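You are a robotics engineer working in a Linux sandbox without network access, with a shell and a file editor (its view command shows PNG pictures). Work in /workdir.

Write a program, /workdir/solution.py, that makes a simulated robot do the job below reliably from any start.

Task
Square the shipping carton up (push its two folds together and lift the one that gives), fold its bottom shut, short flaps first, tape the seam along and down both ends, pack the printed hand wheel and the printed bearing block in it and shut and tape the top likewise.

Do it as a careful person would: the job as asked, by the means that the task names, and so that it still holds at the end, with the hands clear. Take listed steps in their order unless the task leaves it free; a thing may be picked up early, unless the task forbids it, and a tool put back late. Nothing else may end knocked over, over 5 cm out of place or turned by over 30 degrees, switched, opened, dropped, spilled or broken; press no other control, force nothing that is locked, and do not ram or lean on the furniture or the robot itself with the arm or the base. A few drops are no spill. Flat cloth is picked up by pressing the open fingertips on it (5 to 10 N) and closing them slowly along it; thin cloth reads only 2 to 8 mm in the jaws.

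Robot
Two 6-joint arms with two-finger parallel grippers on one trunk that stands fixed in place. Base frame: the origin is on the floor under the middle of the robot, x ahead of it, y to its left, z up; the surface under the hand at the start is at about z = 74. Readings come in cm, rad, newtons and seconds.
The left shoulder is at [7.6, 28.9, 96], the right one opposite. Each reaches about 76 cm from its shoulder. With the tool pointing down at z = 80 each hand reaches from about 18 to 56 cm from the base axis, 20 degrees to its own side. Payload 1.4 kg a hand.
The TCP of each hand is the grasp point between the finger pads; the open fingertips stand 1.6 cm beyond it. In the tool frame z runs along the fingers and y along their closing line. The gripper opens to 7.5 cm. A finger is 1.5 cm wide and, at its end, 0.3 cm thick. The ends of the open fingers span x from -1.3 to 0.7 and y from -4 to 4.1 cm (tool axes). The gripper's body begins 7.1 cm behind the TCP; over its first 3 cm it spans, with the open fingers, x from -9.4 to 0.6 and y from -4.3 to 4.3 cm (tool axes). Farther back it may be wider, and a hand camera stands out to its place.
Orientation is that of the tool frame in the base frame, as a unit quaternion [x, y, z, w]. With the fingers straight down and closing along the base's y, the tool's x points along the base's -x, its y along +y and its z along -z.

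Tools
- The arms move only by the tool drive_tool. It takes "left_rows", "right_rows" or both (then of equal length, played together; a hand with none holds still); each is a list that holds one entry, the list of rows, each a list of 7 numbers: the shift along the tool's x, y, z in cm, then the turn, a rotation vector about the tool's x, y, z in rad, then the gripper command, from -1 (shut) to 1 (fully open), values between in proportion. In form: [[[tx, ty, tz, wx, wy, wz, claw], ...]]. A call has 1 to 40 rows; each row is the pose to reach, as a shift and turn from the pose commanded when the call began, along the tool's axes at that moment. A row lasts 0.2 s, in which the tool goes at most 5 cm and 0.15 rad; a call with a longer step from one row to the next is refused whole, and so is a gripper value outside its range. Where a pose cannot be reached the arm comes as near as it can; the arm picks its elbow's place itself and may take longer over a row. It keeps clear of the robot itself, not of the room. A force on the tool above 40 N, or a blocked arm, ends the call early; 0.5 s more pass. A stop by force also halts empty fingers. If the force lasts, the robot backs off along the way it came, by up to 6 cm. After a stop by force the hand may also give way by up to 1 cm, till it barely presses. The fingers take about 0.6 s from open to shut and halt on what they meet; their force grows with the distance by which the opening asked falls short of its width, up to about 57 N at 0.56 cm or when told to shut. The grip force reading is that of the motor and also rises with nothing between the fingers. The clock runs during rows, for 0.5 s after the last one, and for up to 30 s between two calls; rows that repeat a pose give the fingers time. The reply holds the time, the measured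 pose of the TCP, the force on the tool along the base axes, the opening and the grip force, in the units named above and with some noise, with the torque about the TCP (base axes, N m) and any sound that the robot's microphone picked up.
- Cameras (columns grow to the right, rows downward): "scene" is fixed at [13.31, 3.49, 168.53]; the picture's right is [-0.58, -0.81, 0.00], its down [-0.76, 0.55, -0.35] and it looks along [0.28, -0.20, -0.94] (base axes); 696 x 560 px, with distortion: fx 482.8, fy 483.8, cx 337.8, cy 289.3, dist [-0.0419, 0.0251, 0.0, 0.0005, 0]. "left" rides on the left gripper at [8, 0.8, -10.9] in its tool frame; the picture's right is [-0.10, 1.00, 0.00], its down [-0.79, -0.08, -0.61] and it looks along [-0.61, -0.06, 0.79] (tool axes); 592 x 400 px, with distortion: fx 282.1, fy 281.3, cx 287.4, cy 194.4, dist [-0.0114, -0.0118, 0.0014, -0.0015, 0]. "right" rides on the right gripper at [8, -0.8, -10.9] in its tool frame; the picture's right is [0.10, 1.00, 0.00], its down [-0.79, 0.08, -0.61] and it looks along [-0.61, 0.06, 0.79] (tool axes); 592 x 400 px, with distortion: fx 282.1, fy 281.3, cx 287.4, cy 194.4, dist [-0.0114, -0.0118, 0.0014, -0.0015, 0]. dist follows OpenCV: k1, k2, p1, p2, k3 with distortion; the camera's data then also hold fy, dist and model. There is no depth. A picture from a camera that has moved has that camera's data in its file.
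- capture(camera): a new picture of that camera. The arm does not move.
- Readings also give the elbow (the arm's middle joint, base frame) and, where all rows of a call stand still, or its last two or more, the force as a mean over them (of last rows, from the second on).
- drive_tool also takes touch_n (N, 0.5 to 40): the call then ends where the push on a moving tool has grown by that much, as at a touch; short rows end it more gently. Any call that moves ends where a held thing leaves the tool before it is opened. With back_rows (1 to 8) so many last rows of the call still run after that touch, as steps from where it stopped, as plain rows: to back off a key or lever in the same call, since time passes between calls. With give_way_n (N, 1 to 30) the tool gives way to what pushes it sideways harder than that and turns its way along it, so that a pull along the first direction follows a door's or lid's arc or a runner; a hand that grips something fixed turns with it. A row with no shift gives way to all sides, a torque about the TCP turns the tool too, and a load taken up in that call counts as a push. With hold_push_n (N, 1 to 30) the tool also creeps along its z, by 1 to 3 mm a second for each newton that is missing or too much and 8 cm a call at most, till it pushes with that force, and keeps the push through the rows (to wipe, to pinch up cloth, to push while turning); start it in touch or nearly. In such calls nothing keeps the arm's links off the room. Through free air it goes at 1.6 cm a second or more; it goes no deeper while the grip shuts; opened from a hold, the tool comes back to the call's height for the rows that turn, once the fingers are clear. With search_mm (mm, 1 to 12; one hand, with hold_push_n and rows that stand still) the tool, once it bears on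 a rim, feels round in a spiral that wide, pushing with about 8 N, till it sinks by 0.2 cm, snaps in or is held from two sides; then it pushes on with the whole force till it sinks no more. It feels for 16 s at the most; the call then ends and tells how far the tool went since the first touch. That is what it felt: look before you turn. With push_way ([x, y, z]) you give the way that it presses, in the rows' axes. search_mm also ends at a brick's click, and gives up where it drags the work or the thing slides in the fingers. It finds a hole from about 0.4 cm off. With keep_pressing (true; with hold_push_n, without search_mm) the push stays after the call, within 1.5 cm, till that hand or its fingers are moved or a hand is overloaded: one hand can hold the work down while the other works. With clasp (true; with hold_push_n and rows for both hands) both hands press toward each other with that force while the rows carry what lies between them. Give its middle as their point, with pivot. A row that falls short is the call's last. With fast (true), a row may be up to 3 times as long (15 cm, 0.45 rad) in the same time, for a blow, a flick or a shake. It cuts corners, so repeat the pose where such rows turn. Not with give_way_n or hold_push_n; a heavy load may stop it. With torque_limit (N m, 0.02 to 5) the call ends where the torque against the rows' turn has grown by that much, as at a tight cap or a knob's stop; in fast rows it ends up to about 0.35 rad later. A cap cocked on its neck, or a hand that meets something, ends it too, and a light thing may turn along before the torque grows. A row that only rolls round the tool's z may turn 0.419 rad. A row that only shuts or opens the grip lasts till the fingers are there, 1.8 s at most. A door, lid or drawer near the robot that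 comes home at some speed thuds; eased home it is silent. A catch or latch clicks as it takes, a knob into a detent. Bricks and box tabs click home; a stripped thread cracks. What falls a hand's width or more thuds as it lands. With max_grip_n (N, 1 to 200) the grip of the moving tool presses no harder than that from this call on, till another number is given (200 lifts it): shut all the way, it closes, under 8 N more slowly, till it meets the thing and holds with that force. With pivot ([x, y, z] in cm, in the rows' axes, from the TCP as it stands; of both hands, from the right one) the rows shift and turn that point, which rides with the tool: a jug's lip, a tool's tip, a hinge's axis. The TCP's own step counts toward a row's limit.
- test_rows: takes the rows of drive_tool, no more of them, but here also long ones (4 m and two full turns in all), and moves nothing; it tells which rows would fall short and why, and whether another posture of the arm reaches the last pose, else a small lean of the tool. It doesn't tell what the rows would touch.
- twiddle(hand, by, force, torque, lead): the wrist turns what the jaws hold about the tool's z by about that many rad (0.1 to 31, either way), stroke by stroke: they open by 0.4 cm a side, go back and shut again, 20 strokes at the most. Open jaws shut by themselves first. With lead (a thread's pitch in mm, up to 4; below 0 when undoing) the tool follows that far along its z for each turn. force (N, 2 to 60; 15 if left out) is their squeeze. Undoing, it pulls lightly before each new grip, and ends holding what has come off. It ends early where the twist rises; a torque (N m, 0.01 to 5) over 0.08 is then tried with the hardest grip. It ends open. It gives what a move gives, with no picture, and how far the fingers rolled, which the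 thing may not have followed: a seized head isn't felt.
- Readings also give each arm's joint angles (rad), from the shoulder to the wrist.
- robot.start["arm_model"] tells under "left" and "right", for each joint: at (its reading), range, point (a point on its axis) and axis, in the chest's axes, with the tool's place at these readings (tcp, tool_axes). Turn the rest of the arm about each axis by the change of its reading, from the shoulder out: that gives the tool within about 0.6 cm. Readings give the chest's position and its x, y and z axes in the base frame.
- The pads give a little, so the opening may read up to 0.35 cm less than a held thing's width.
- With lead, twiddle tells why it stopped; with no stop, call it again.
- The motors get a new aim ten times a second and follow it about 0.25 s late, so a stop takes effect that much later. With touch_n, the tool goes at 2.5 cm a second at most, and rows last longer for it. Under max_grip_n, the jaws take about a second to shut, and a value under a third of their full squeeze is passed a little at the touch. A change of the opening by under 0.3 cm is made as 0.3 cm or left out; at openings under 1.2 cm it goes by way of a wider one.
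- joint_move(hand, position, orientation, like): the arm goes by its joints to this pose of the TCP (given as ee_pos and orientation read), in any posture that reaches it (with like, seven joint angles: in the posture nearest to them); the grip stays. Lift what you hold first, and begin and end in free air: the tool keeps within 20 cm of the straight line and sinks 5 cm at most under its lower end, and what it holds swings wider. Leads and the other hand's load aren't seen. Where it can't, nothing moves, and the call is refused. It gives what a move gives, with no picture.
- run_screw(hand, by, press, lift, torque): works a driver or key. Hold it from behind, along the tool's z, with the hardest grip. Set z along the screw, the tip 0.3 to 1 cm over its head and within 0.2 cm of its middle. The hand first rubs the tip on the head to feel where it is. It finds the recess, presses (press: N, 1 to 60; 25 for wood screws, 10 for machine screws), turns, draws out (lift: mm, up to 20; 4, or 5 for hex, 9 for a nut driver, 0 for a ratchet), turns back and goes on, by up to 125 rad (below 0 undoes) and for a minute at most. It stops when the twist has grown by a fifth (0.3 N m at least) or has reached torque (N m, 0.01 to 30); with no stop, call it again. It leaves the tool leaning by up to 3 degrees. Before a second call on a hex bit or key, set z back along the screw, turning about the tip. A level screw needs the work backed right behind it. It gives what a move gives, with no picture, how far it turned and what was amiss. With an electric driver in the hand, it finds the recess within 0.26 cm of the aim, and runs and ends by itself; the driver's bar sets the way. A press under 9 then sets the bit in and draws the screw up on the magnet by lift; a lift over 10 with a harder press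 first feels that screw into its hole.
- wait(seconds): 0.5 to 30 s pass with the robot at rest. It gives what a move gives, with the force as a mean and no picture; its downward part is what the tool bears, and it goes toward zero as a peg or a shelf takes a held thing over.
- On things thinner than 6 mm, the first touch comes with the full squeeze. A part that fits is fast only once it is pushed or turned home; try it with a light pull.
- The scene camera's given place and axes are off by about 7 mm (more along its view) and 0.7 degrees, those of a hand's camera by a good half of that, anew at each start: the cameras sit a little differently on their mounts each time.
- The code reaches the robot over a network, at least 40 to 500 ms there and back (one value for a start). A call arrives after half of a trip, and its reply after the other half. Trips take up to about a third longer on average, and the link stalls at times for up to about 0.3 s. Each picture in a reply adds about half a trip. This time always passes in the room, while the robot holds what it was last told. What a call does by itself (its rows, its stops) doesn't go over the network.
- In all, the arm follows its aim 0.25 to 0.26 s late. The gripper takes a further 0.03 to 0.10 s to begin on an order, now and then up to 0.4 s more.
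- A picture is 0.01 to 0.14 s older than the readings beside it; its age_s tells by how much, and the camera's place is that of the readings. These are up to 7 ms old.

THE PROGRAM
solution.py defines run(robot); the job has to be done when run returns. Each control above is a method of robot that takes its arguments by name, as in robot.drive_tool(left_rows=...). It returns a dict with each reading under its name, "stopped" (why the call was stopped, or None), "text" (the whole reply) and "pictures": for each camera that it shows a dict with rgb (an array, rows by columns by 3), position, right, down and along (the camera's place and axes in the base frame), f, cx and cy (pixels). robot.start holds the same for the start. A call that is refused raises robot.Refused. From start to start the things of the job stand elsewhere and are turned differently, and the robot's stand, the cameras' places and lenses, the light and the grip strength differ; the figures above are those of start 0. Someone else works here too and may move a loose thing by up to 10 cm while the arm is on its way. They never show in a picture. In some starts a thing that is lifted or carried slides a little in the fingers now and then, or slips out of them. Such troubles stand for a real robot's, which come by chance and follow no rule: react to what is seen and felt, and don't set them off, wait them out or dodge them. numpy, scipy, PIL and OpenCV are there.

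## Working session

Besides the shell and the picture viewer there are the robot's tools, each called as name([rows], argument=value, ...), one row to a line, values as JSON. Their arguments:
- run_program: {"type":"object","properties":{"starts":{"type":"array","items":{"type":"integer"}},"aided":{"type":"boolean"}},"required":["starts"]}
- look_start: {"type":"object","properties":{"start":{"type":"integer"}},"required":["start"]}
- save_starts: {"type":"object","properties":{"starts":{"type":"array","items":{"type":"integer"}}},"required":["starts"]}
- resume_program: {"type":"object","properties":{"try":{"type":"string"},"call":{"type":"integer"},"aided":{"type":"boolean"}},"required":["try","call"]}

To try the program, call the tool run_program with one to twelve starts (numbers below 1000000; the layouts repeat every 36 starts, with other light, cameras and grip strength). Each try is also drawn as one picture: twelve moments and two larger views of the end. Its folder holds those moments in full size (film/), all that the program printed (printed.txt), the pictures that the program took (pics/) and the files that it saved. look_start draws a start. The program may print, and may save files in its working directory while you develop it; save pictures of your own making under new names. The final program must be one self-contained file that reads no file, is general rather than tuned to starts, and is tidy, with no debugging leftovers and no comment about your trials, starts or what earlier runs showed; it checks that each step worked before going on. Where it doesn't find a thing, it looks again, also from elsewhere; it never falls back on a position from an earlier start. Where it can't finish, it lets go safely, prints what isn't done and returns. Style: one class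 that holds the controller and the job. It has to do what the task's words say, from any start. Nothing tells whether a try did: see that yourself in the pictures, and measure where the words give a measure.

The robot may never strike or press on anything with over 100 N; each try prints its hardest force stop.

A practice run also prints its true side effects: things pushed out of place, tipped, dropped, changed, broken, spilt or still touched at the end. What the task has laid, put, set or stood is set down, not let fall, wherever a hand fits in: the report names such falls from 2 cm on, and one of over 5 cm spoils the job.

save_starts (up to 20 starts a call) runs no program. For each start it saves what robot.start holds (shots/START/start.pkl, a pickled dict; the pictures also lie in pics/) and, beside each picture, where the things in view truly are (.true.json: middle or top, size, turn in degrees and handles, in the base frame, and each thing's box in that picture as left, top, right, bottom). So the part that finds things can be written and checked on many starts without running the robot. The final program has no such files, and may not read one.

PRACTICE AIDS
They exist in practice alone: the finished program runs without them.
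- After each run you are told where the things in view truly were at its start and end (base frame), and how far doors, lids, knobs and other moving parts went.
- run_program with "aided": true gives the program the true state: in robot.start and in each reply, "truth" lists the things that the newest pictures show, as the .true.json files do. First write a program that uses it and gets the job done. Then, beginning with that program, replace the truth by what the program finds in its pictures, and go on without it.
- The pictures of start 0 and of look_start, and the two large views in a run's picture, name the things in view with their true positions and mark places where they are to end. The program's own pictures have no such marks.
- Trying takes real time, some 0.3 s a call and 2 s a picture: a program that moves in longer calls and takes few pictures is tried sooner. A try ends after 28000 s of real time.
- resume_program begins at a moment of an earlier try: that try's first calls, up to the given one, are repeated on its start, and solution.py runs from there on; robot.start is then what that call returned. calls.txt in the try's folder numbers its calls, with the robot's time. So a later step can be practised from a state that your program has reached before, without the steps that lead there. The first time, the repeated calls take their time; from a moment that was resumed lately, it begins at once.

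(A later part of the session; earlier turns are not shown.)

```bash
cd /workdir && wc -l src/* dev/*.py && cat src/1_geo.py
```

```text
   244 src/1_geo.py
   170 src/2_ctrl.py
    36 src/3_see.py
   459 src/4_steps.py
   232 src/5_tape.py
   260 dev/base.py
    17 dev/build.py
   154 dev/devx.py
    26 dev/dry.py
    81 dev/dry2.py
     8 dev/e1.py
    13 dev/e10.py
    22 dev/e11.py
    25 dev/e12.py
    23 dev/e13.py
    15 dev/e14.py
    30 dev/e15.py
    22 dev/e16.py
    33 dev/e17.py
    13 dev/e18.py
    32 dev/e19.py
    23 dev/e2.py
    27 dev/e20.py
    16 dev/e21.py
     9 dev/e2b.py
    17 dev/e2c.py
    18 dev/e2d.py
    21 dev/e3.py
    14 dev/e3b.py
    21 dev/e3c.py
    13 dev/e4.py
    22 dev/e5.py
    18 dev/e6.py
    16 dev/e7.py
    16 dev/e8.py
    15 dev/e9.py
     8 dev/ed.py
    23 dev/edges.py
     5 dev/env.py
     9 dev/film.py
    18 dev/last.py
    21 dev/lay.py
    19 dev/lg.py
    17 dev/mk.py
    11 dev/mont.py
   443 dev/old_steps_lean.py
    29 dev/s1.py
    20 dev/s2.py
    21 dev/s3.py
     9 dev/s4.py
    14 dev/top.py
  2848 total
"""Squares up a flat shipping carton, shuts and tapes its bottom, packs two printed parts and shuts and tapes the top.

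Lengths are in cm, forces in N, angles in degrees (joint angles in rad). A pose is (position, axes) in the base frame.
"""
import re
from collections import namedtuple
from itertools import product

import cv2
import numpy as np
from scipy.spatial.transform import Rotation as Rot


def V(*numbers):
    return np.array(numbers, float)


def unit(v):
    return np.asarray(v, float) / np.linalg.norm(v)


def sin(angle):
    return np.sin(np.radians(angle))


def cos(angle):
    return np.cos(np.radians(angle))


def wrap(angle, period=360):
    return (angle + period / 2) % period - period / 2


def heading(angle):
    return V(cos(angle), sin(angle), 0)


def azimuth(v):
    return np.degrees(np.arctan2(v[1], v[0]))


def spin(axis, rad):
    """Rotation matrices about a coordinate axis, one for each angle."""
    i, j = (axis + 1) % 3, (axis + 2) % 3
    R = np.zeros(np.shape(rad) + (3, 3))
    R[..., axis, axis] = 1
    R[..., i, i] = R[..., j, j] = np.cos(rad)
    R[..., j, i] = np.sin(rad)
    R[..., i, j] = -R[..., j, i]
    return R


def Rx(angle):
    return spin(0, np.radians(angle))


def Ry(angle):
    return spin(1, np.radians(angle))


def Rz(angle):
    return spin(2, np.radians(angle))


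def frame(z, x):
    """Axes with this z, and with an x as near to the given one as can be."""
    z = unit(z)
    x = unit(x - z * (z @ x))
    return np.column_stack([x, np.cross(z, x), z])


def leaning(toward, tilt):
    """Fingers that point down and lean toward a level direction, with the camera under them."""
    return frame(toward * sin(tilt) - Z * cos(tilt), -toward)


def between(a, b, share):
    turn = Rot.from_matrix(a[1].T @ b[1]).as_rotvec()
    return a[0] + share * (b[0] - a[0]), a[1] @ Rot.from_rotvec(share * turn).as_matrix()


def apart(a, b):
    """Distance and angle (rad) between two poses."""
    return np.linalg.norm(a[0] - b[0]), np.arccos(np.clip((np.trace(a[1].T @ b[1]) - 1) / 2, -1, 1))


def box_distance(points, box):
    centre, R, half = box
    d = np.abs((points - centre) @ R) - half
    return np.linalg.norm(np.maximum(d, 0), axis=-1) + np.minimum(d.max(-1), 0)


X, Y, Z = np.eye(3)
DOWN = leaning(X, 0)
TABLE = 74.0

# The arms. The left one is the mirror image of the right one.
HANDS = ("left", "right")
SIDE = {"left": 1.0, "right": -1.0}
OTHER = {"left": "right", "right": "left"}
SHOULDER = V(6, -30, 96)
LOW = V(-2.583, -1.536, 0.035, -1.536, 0.035, -2.059)
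HIGH = V(3.019, 2.059, 3.054, 1.536, 3.107, 2.059)
STIFFNESS = V(296, 320, 320, 8.8, 8.8, 8.8)  # N m per rad, from the command to the true joint
FLEX = 0.25  # give that the readings don't show, as a share of that which they show
TIP = V(0, 0, 1.6)
TRUNK = (V(2, 0, 60), np.eye(3), V(15, 45, 29.5))
# Balls (x, y, z, radius) that cover the upper arm, the forearm, the wrist, the hand and a shut finger.
BALLS = [np.array(balls, float) for balls in (
    [(0, 0, 7, 5), (0, 0, 13, 4.5), (0, 0, 19, 4.5), (0, 0, 26.4, 5.5)],
    [(4, 0, 5, 5), (10, 0, 6, 4), (15, 0, 6, 3.8), (20, 0, 6, 3.8), (24.5, 0, 6, 4.5)],
    [(3.7, 0, 3, 4.2), (7.4, 0, 0, 3.8), (7.4, 0, 6, 3.8)],
    [(-4.4, 0, -13.5, 3.4), (-4.4, 0, -10.3, 3.2), (-8.2, 0, -9, 2), (-1.5, 2.4, -7.5, 2.3), (-1.5, -2.4, -7.5, 2.3),
     (-4.5, 2.6, -7.5, 2.2), (-4.5, -2.6, -7.5, 2.2), (-7.4, 2.4, -7.2, 2.3), (-7.4, -2.4, -7.2, 2.3),
     (0.5, 0, -12.3, 1.5), (3, 0, -12.3, 1.5), (5.5, 0, -12.3, 1.5), (8.4, -0.8, -12.2, 2.2)],
    [(0, 0.2, 0.9, 0.8), (-0.4, 0.4, -0.7, 1.2), (-1.2, 0.7, -2.6, 1.7), (-1.2, 1.1, -5, 1.8), (-3.4, 1.1, -4.4, 1.8),
     (-6.6, 1.1, -5.9, 1.8)])]
RADII = np.concatenate([balls[:, 3] for balls in BALLS + BALLS[-1:]])
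CAMERA_BALL = sum(map(len, BALLS[:4])) - 1


def links(hand, q):
    """Frames of upper arm, forearm, wrist and tool for joint angles of shape (..., 6)."""
    q = np.moveaxis(np.asarray(q, float), -1, 0)
    R0 = spin(2, q[0])
    p1, R1 = SHOULDER + R0 @ V(2, 0, 0), R0 @ spin(1, q[1])
    p2, R2 = p1 + R1 @ V(0, 0, 26.4), R1 @ spin(1, q[2] - np.pi / 2)
    p3, R3 = p2 + R2 @ V(24.5, 0, 6), R2 @ spin(1, q[3])
    R4 = R3 @ spin(2, np.pi / 2 - q[4]) @ spin(0, q[5]) @ Ry(90)
    p4 = p3 + R3 @ V(7.4, 0, 0) + R4 @ V(4.4, 0, 16.63)
    mirror = V(1, -SIDE[hand], 1)
    return [(p * mirror, R * np.outer(mirror, mirror)) for p, R in ((p1, R1), (p2, R2), (p3, R3), (p4, R4))]


def forward(hand, q):
    return links(hand, q)[-1]


def inverse(hand, pose):
    """Joint angles for a pose, and the room (rad) that is left to their limits: below 0 it is out of reach."""
    mirror = V(1, -SIDE[hand], 1)
    p, R = pose[0] * mirror, pose[1] * np.outer(mirror, mirror)
    wrist = p - R @ V(4.4, 0, 16.63) - SHOULDER
    q1 = np.arctan2(wrist[1], wrist[0])
    A = spin(2, -q1) @ R
    yaw = np.arcsin(np.clip(A[1, 2], -1, 1))
    pitch = (np.arctan2(-A[2, 2], A[0, 2]) + np.pi / 2) % (2 * np.pi) - np.pi / 2
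    B = (spin(1, pitch) @ spin(2, yaw)).T @ A
    out, up = np.hypot(*wrist[:2]) - 2 - 7.4 * np.cos(pitch), wrist[2] + 7.4 * np.sin(pitch)
    upper, fore, span = 26.4, np.hypot(24.5, 6), np.hypot(out, up)
    bend = np.arccos(np.clip((span ** 2 - upper ** 2 - fore ** 2) / (2 * upper * fore), -1, 1))
    q2 = np.arctan2(out, up) - np.arctan2(fore * np.sin(bend), upper + fore * np.cos(bend))
    q3 = bend + np.arctan2(6, 24.5)
    q = V(q1, q2, q3, pitch - q2 - q3 + np.pi / 2, np.pi / 2 - yaw, np.arctan2(B[2, 1], B[1, 1]))
    return q, min((q - LOW).min(), (HIGH - q).min(), (upper + fore - span) / 10)


def pushing(hand, pose, *loads):
    """The command under which the soft arm rests at this pose and exerts the loads: (point in tool axes, force)."""
    q = inverse(hand, pose)[0]
    p, R = forward(hand, q + 1e-5 * np.vstack([np.zeros(6), np.eye(6)]))
    for point, force in loads:
        moved = p + R @ point
        q = q + (moved[1:] - moved[0]) @ force * 1e3 / STIFFNESS
    return forward(hand, q)


def touching(hand, place, R, force=(0, 0, 0), tip=TIP):
    """The command that puts the fingertips at a place, pushing with a force."""
    pose = (place - R @ tip, R)
    return pushing(hand, pose, (tip, force)) if np.any(force) and inverse(hand, pose)[1] > -0.1 else pose


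def arm_balls(hand, q, width, load=None):
    """Middles and radii of the balls that cover an arm and its load (balls in tool axes)."""
    mirror = V(1, -SIDE[hand], 1)
    finger = BALLS[4][:, :3] + V(0, width / 2, 0)
    tool = [BALLS[3][:, :3] * mirror, finger, finger * V(1, -1, 1)] + ([] if load is None else [load[:, :3]])
    local = [balls[:, :3] * mirror for balls in BALLS[:3]] + [np.vstack(tool)]
    middles = [p[..., None, :] + points @ np.swapaxes(R, -1, -2) for (p, R), points in zip(links(hand, q), local)]
    return np.concatenate(middles, -2), RADII if load is None else np.r_[RADII, load[:, 3]]


# The carton. Its axes run along the long walls, across them and from bottom to top. Shear is the angle between
# the walls; flaps are the angles of the bottom short, bottom long, top short and top long flaps (90 is shut).
Carton = namedtuple("Carton", "centre axes shear flaps")
LONG, SHORT, WALL, FLAP, BOARD = 10.68, 7.68, 4.8, 7.6, 0.35
LYING = np.column_stack([Y, Z, X])
BOTTOM_UP = np.column_stack([X, -Y, -Z])


def panels(carton):
    """Corners of the four walls and the eight flaps."""
    across = V(-cos(carton.shear), sin(carton.shear), 0)
    posts = [LONG * a * X + SHORT * b * across for a, b in ((-1, -1), (1, -1), (1, 1), (-1, 1))]
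    flaps = np.broadcast_to(np.reshape(carton.flaps, (2, -1))[:, [1, 0, -1, -2]], (2, 4))
    quads = []
    for k in range(4):
        a, b = posts[k], posts[(k + 1) % 4]
        along, half = unit(b - a), WALL - 0.4 * (k % 2)
        quads.append([a - half * Z, b - half * Z, b + half * Z, a + half * Z])
        for end, angle in zip((-Z, Z), flaps[:, k]):
            c, d = a + 0.3 * along + half * end, b - 0.3 * along + half * end
            out = FLAP * (cos(angle) * end + sin(angle) * np.cross(Z, along))
            quads.append([c, d, d + out, c + out])
    return carton.centre + np.array(quads) @ carton.axes.T


def resting(place, axes, shear, flaps):
    """A carton that rests on the table."""
    carton = Carton(V(place[0], place[1], 0), axes, shear, V(*flaps))
    return carton._replace(centre=carton.centre + Z * (TABLE + BOARD / 2 - panels(carton)[..., 2].min()))


def carton_box(carton):
    local = (panels(carton).reshape(-1, 3) - carton.centre) @ carton.axes
    low, high = local.min(0) - BOARD / 2, local.max(0) + BOARD / 2
    return carton.centre + carton.axes @ (low + high) / 2, carton.axes, (high - low) / 2


# Loose things lie at a middle and a yaw. The gun's axes run to its nose, to the left of that and up as it lies.
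Thing = namedtuple("Thing", "centre yaw")
PARTS = ("block", "wheel")
SIZE = {"block": V(7.2, 2.8, 3.4), "wheel": V(5.1, 5.1, 3.0), "gun": V(30.7, 12.5, 5.8)}
GUN_BALLS = np.array([(3.6, 0.75, 0, 6), (-13, -1.85, 0, 3), (-9, -1.85, 0, 3), (-4.5, -1.85, 0, 3),
                      (10.3, -2.5, 0, 3), (13.6, -4, 1.4, 2.2), (13.6, -4, -1.4, 2.2)])
GUN_GRIP = V(-6.5, -1.85, -0.5)
GUN_HOLD = Ry(-10) @ DOWN @ Rz(180)  # the tool's axes in the gun's while taping
GUN_WEIGHT, GUN_MIDDLE = 4.3, V(1.5, 0, 0)
ROLLER = V(14.15, -5.05, 0)
REACH = LONG + BOARD / 2 + 1.2  # from the carton's middle to the roller on an end wall
OFFSETS = (0, 0.8, -0.8, 1.5, -1.5)  # where to try beside the seam if the tape doesn't take


def thing_balls(name, thing):
    balls = {"gun": GUN_BALLS, "wheel": np.array([(0, 0, -0.5, 2.8)]),
             "block": np.array([(-2, 0, -0.5, 2.1), (0, 0, 0, 2), (2, 0, -0.5, 2.1)])}[name]
    return np.column_stack([thing.centre + balls[:, :3] @ Rz(thing.yaw).T, balls[:, 3]])


class Trouble(Exception):
    """A step did not go as it should."""
```

```bash
cd /workdir && cat src/2_ctrl.py src/3_see.py
```

```text
class Job:
    def __init__(self, robot):
        self.robot, self.now = robot, robot.start
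        self.aim = {hand: self.reading(hand) for hand in HANDS}
        self.width = {hand: 7.5 for hand in HANDS}
        self.load = {hand: None for hand in HANDS}
        self.random = np.random.default_rng(0)
        self.heard = ""
        self.edge, self.side = 20.0, 30.0  # the table's near and left edges
        self.foot, self.end = 55.0, 30.0  # the leaflet's foot and its left end
        self.carton, self.things = None, {}

    # ---------------------------------------------------------------- controller

    def reading(self, hand):
        return V(*self.now[hand + "_ee_pos"]), Rot.from_quat(self.now[hand + "_orientation"]).as_matrix()

    def joints(self, hand):
        """Joint angles, with the give that the motors don't read."""
        read, told = inverse(hand, self.reading(hand))[0], inverse(hand, self.aim[hand])[0]
        return read + FLEX * np.clip(read - told, -0.3, 0.3)

    def pose(self, hand):
        return forward(hand, self.joints(hand))

    def tip(self, hand):
        p, R = self.pose(hand)
        return p + R @ TIP

    def play(self, rows, **options):
        """Drives the hands through rows of (pose, opening)."""
        if any(inverse(hand, pose)[1] < -0.02 for hand in rows for pose, _ in rows[hand]):
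            raise Trouble("a pose is out of reach")
        self.heard = ""
        for first in range(0, max(map(len, rows.values())), 40):
            batch = {hand: rows[hand][first:first + 40] for hand in rows}
            call = {}
            for hand in batch:
                p0, R0 = self.aim[hand]
                call[hand + "_rows"] = [[
                    [*map(float, R0.T @ (p - p0)), *map(float, Rot.from_matrix(R0.T @ R).as_rotvec()),
                     float(np.clip(width / 3.75 - 1, -1, 1))] for (p, R), width in batch[hand]]]
            self.now = self.robot.drive_tool(**call, **options)
            self.heard += "".join(line for line in self.now["text"].split("\n") if "heard" in line)
            missed = [float(cm) + 10 * float(rad) for cm, rad in re.findall(r"short by (\S+) cm and (\S+) rad", self.now["text"])]
            cut_short = self.now["stopped"] or max(missed, default=0) > 2.5 and "a pose was out of reach"
            for hand in batch:
                self.aim[hand] = self.reading(hand) if cut_short else batch[hand][-1][0]
                self.width[hand] = batch[hand][-1][1]
            if cut_short:
                raise Trouble(cut_short)

    def follow(self, ways, speed=2.0, turn=0.11, hold=1, **options):
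        """Moves the hands in step along straight lines. A way is a list of poses, each with an opening or without."""
        last = {hand: (*self.aim[hand], self.width[hand]) for hand in ways}
        rows = {hand: [] for hand in ways}
        for stops in zip(*ways.values()):
            goal = {hand: (*stop, last[hand][2])[:3] for hand, stop in zip(ways, stops)}
            count = max(1, *[int(np.ceil(max(apart(last[hand], goal[hand]) / V(speed, turn)))) for hand in ways])
            for hand, share in product(ways, np.arange(1, count + 1) / count):
                width = last[hand][2] + share * (goal[hand][2] - last[hand][2])
                rows[hand].append((between(last[hand], goal[hand], share), width))
            last = goal
        self.play({hand: row + row[-1:] * hold for hand, row in rows.items()}, **options)

    def shifted(self, hand, shift):
        return self.aim[hand][0] + shift, self.aim[hand][1]

    def grip(self, width, *hands, force=200):
        self.play({hand: [(self.aim[hand], width)] * 5 for hand in hands}, max_grip_n=force)
        return min(self.now[hand + "_width"] for hand in hands)

    def wait(self, seconds):
        self.now = self.robot.wait(seconds=seconds)

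    # ---------------------------------------------------------------- free moves

    def clearance(self, hand, q, width=None, without=(), other=None):
        """Room between an arm at these joint angles and everything else; other is the other arm's joint angles."""
        middles, radii = arm_balls(hand, q, self.width[hand] if width is None else width, self.load[hand])
        slope = unit(V(1, 0, -0.5))
        room = [np.where(middles[..., 0] > self.edge - radii, middles[..., 2] - TABLE, 99),
                np.max([(V(self.foot, 0, TABLE) - middles) @ slope, middles[..., 2] - 101, middles[..., 1] - self.end], 0),
                np.where(np.arange(len(radii)) < 4, 99, box_distance(middles, TRUNK))]
        if self.carton and "carton" not in without:
            room.append(box_distance(middles, carton_box(self.carton)))
        balls = [thing_balls(name, thing) for name, thing in self.things.items() if name not in without]
        for ball in balls:
            room.append((np.linalg.norm(middles[..., None, :] - ball[:, :3], axis=-1) - ball[:, 3]).min(-1))
        if "arm" not in without:
            second = OTHER[hand]
            there, sizes = arm_balls(second, self.joints(second) if other is None else other, self.width[second],
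                                     self.load[second])
            room.append((np.linalg.norm(middles[..., None, :] - there[..., None, :, :], axis=-1) - sizes).min(-1) - 1)
        body = np.linalg.norm(middles[..., None, 12:, :] - middles[..., :6, None, :], axis=-1) - radii[:6, None]
        stretch = (middles[..., 10, 0] - 6) * np.cos(q[..., 0]) - (SIDE[hand] * middles[..., 10, 1] - 30) * np.sin(q[..., 0])
        return np.min([(np.min(room, 0) - radii).min(-1), (body - radii[12:]).min((-1, -2)) + 1.5, stretch - 8], 0)

    def route(self, hand, start, goal, other):
        """Joint angles from start to goal, closely spaced, that keep clear of everything."""
        def line(a, b):
            return np.linspace(a, b, int(np.abs(b - a).max() / 0.04) + 2)

        def free(a, b):
            q = line(a, b)
            need = np.min([room + growth * np.abs(q - end).max(-1) for room, end in zip(ends, (start, goal))], 0)
            return (self.clearance(hand, q, other=other) >= np.minimum(need, margin)).all()

        ends = self.clearance(hand, np.array([start, goal]), other=other) - 0.3
        for margin, growth in ((3.0, 10), (1.5, 4), (0.3, 0)):
            trees = [[(start, None)], [(goal, None)]]
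            for attempt in range(250):
                near = (start, goal, (start + goal) / 2)[attempt // 2 % 3]
                via = near + self.random.normal(0, 1, 6) * self.random.uniform(0.1, 0.8)
                via = np.clip(via, LOW + 0.05, HIGH - 0.05) if attempt else start
                nodes = [min(tree, key=lambda node: np.abs(node[0] - via).sum()) for tree in trees]
                joined = [free(node[0], via) for node in nodes]
                if all(joined):
                    corners = [via]
                    for node in nodes:
                        corners.reverse()
                        while node:
                            corners.insert(0, node[0])
                            node = node[1]
                    corners.reverse()
                    for _ in range(0 if attempt == 0 else 12):
                        dense = np.vstack([line(a, b) for a, b in zip(corners, corners[1:])])
                        owner = np.concatenate([[k] * len(line(*corners[k:k + 2])) for k in range(len(corners) - 1)])
                        i, j = sorted(self.random.integers(len(dense), size=2))
                        if owner[i] < owner[j] and free(dense[i], dense[j]):
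                            corners = corners[:owner[i] + 1] + [dense[i], dense[j]] + corners[owner[j] + 1:]
                    return np.vstack([line(a, b) for a, b in zip(corners, corners[1:])])
                for tree, node, fits in zip(trees, nodes, joined):
                    if fits:
                        tree.append((via, node))
        raise Trouble("there is no free way for the " + hand + " arm")

    def travel(self, goals, speed=4.0):
        """Takes the hands through free air to their goals: poses, each with an opening or without."""
        if any(inverse(hand, goal)[1] < 0 for hand, goal in goals.items()):
            raise Trouble("a pose is out of reach")
        at = {hand: np.clip(inverse(hand, self.aim[hand])[0], LOW + 0.01, HIGH - 0.01) for hand in HANDS}
        ends = {hand: inverse(hand, goal)[0] for hand, goal in goals.items()}
        order = sorted(goals, key=lambda hand: -min(3, self.clearance(hand, ends[hand], other=at[OTHER[hand]])))
        rows, steps = {}, {}
        for hand in order:
            q = self.route(hand, at[hand], ends[hand], at[OTHER[hand]])
            at[hand] = ends[hand]
            poses = list(zip(*forward(hand, q)))
            effort = np.cumsum([0] + [max(apart(a, b) / V(speed, speed / 32)) + 1e-9 for a, b in zip(poses, poses[1:])])
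            marks = np.linspace(0, effort[-1], int(effort[-1]) + 2)[1:]
            steps[hand] = np.column_stack([np.interp(marks, effort, joint) for joint in q.T])
        count = max(map(len, steps.values()))
        padded = {hand: np.vstack([q] + [q[-1:]] * (count - len(q))) for hand, q in steps.items()}
        together = len(goals) == 2 and self.clearance("left", padded["left"], other=padded["right"]).min() >= min(
            2, self.clearance("left", padded["left"][[0, -1]], other=padded["right"][[0, -1]]).min() - 0.3)
        for hand in order:
            rows[hand] = [(pose, self.width[hand]) for pose in zip(*forward(hand, (padded if together else steps)[hand]))]
            rows[hand] += [(rows[hand][-1][0], (*goals[hand], self.width[hand])[2])]
        for group in [order] if together else [[hand] for hand in order]:
            self.play({hand: rows[hand] for hand in group})

    def ease(self, hand, poses, width=None, without=("carton", "arm")):
        """How well an arm gets to these poses: at 1 it has room to spare, under 0 it can't."""
        solved = [inverse(hand, pose) for pose in poses]
        reach = min(room for _, room in solved) / 0.15
        if reach < 0:
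            return reach - 1
        return min(reach, (self.clearance(hand, np.array([q for q, _ in solved]), width, without).min() + 0.8) / 0.8, 1)

    # ---------------------------------------------------------------- seeing

    def sight(self, hand, q, targets):
        """Room between an arm and the scene camera's lines of sight to the targets."""
        middles, radii = arm_balls(hand, q, self.width[hand], self.load[hand])
        eye = V(*self.robot.start["pictures"]["scene"]["position"]) if self.eye is None else self.eye
        rays = (targets - eye) / np.linalg.norm(targets - eye, axis=1)[:, None]
        offset = middles - eye
        off_line = np.sqrt(np.maximum((offset ** 2).sum(-1)[..., None] - np.maximum(offset @ rays.T, 0) ** 2, 0))
        return (off_line.min(-1) - radii).min(-1)

    def look(self, targets=None):
        """Takes the arms out of the view of the targets and gives the scene camera's picture."""
        if targets is None:
            targets = panels(self.carton).reshape(-1, 3)
        goals = {}
        for hand in HANDS:
            now = self.joints(hand)
            if self.sight(hand, now, targets) > 1.5:
                continue
            poses = [(V(6, 30 * SIDE[hand], height) + reach * heading(SIDE[hand] * swing),
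                      Rz(SIDE[hand] * swing) @ leaning(X, tilt))
                     for swing, reach, height, tilt in product(range(-15, 106, 15), (24, 32, 42), (86, 98), (0, 30))]
            poses = [pose for pose in poses if inverse(hand, pose)[1] > 0.1]
            q = np.array([inverse(hand, pose)[0] for pose in poses])
            merit = (np.minimum(self.sight(hand, q, targets), 4) + 10 * np.minimum(self.clearance(hand, q, without=("arm",)) - 4, 0)
                     - np.abs(q - now).max(1) - 0.3 * np.abs(q - now).sum(1))
            goals[hand] = poses[np.argmax(merit)]
        if goals:
            self.travel(goals)
        return self.capture("scene")

    def capture(self, camera):
        self.now = {**self.now, **self.robot.capture(camera=camera)}
        return self.now["pictures"][camera]
```

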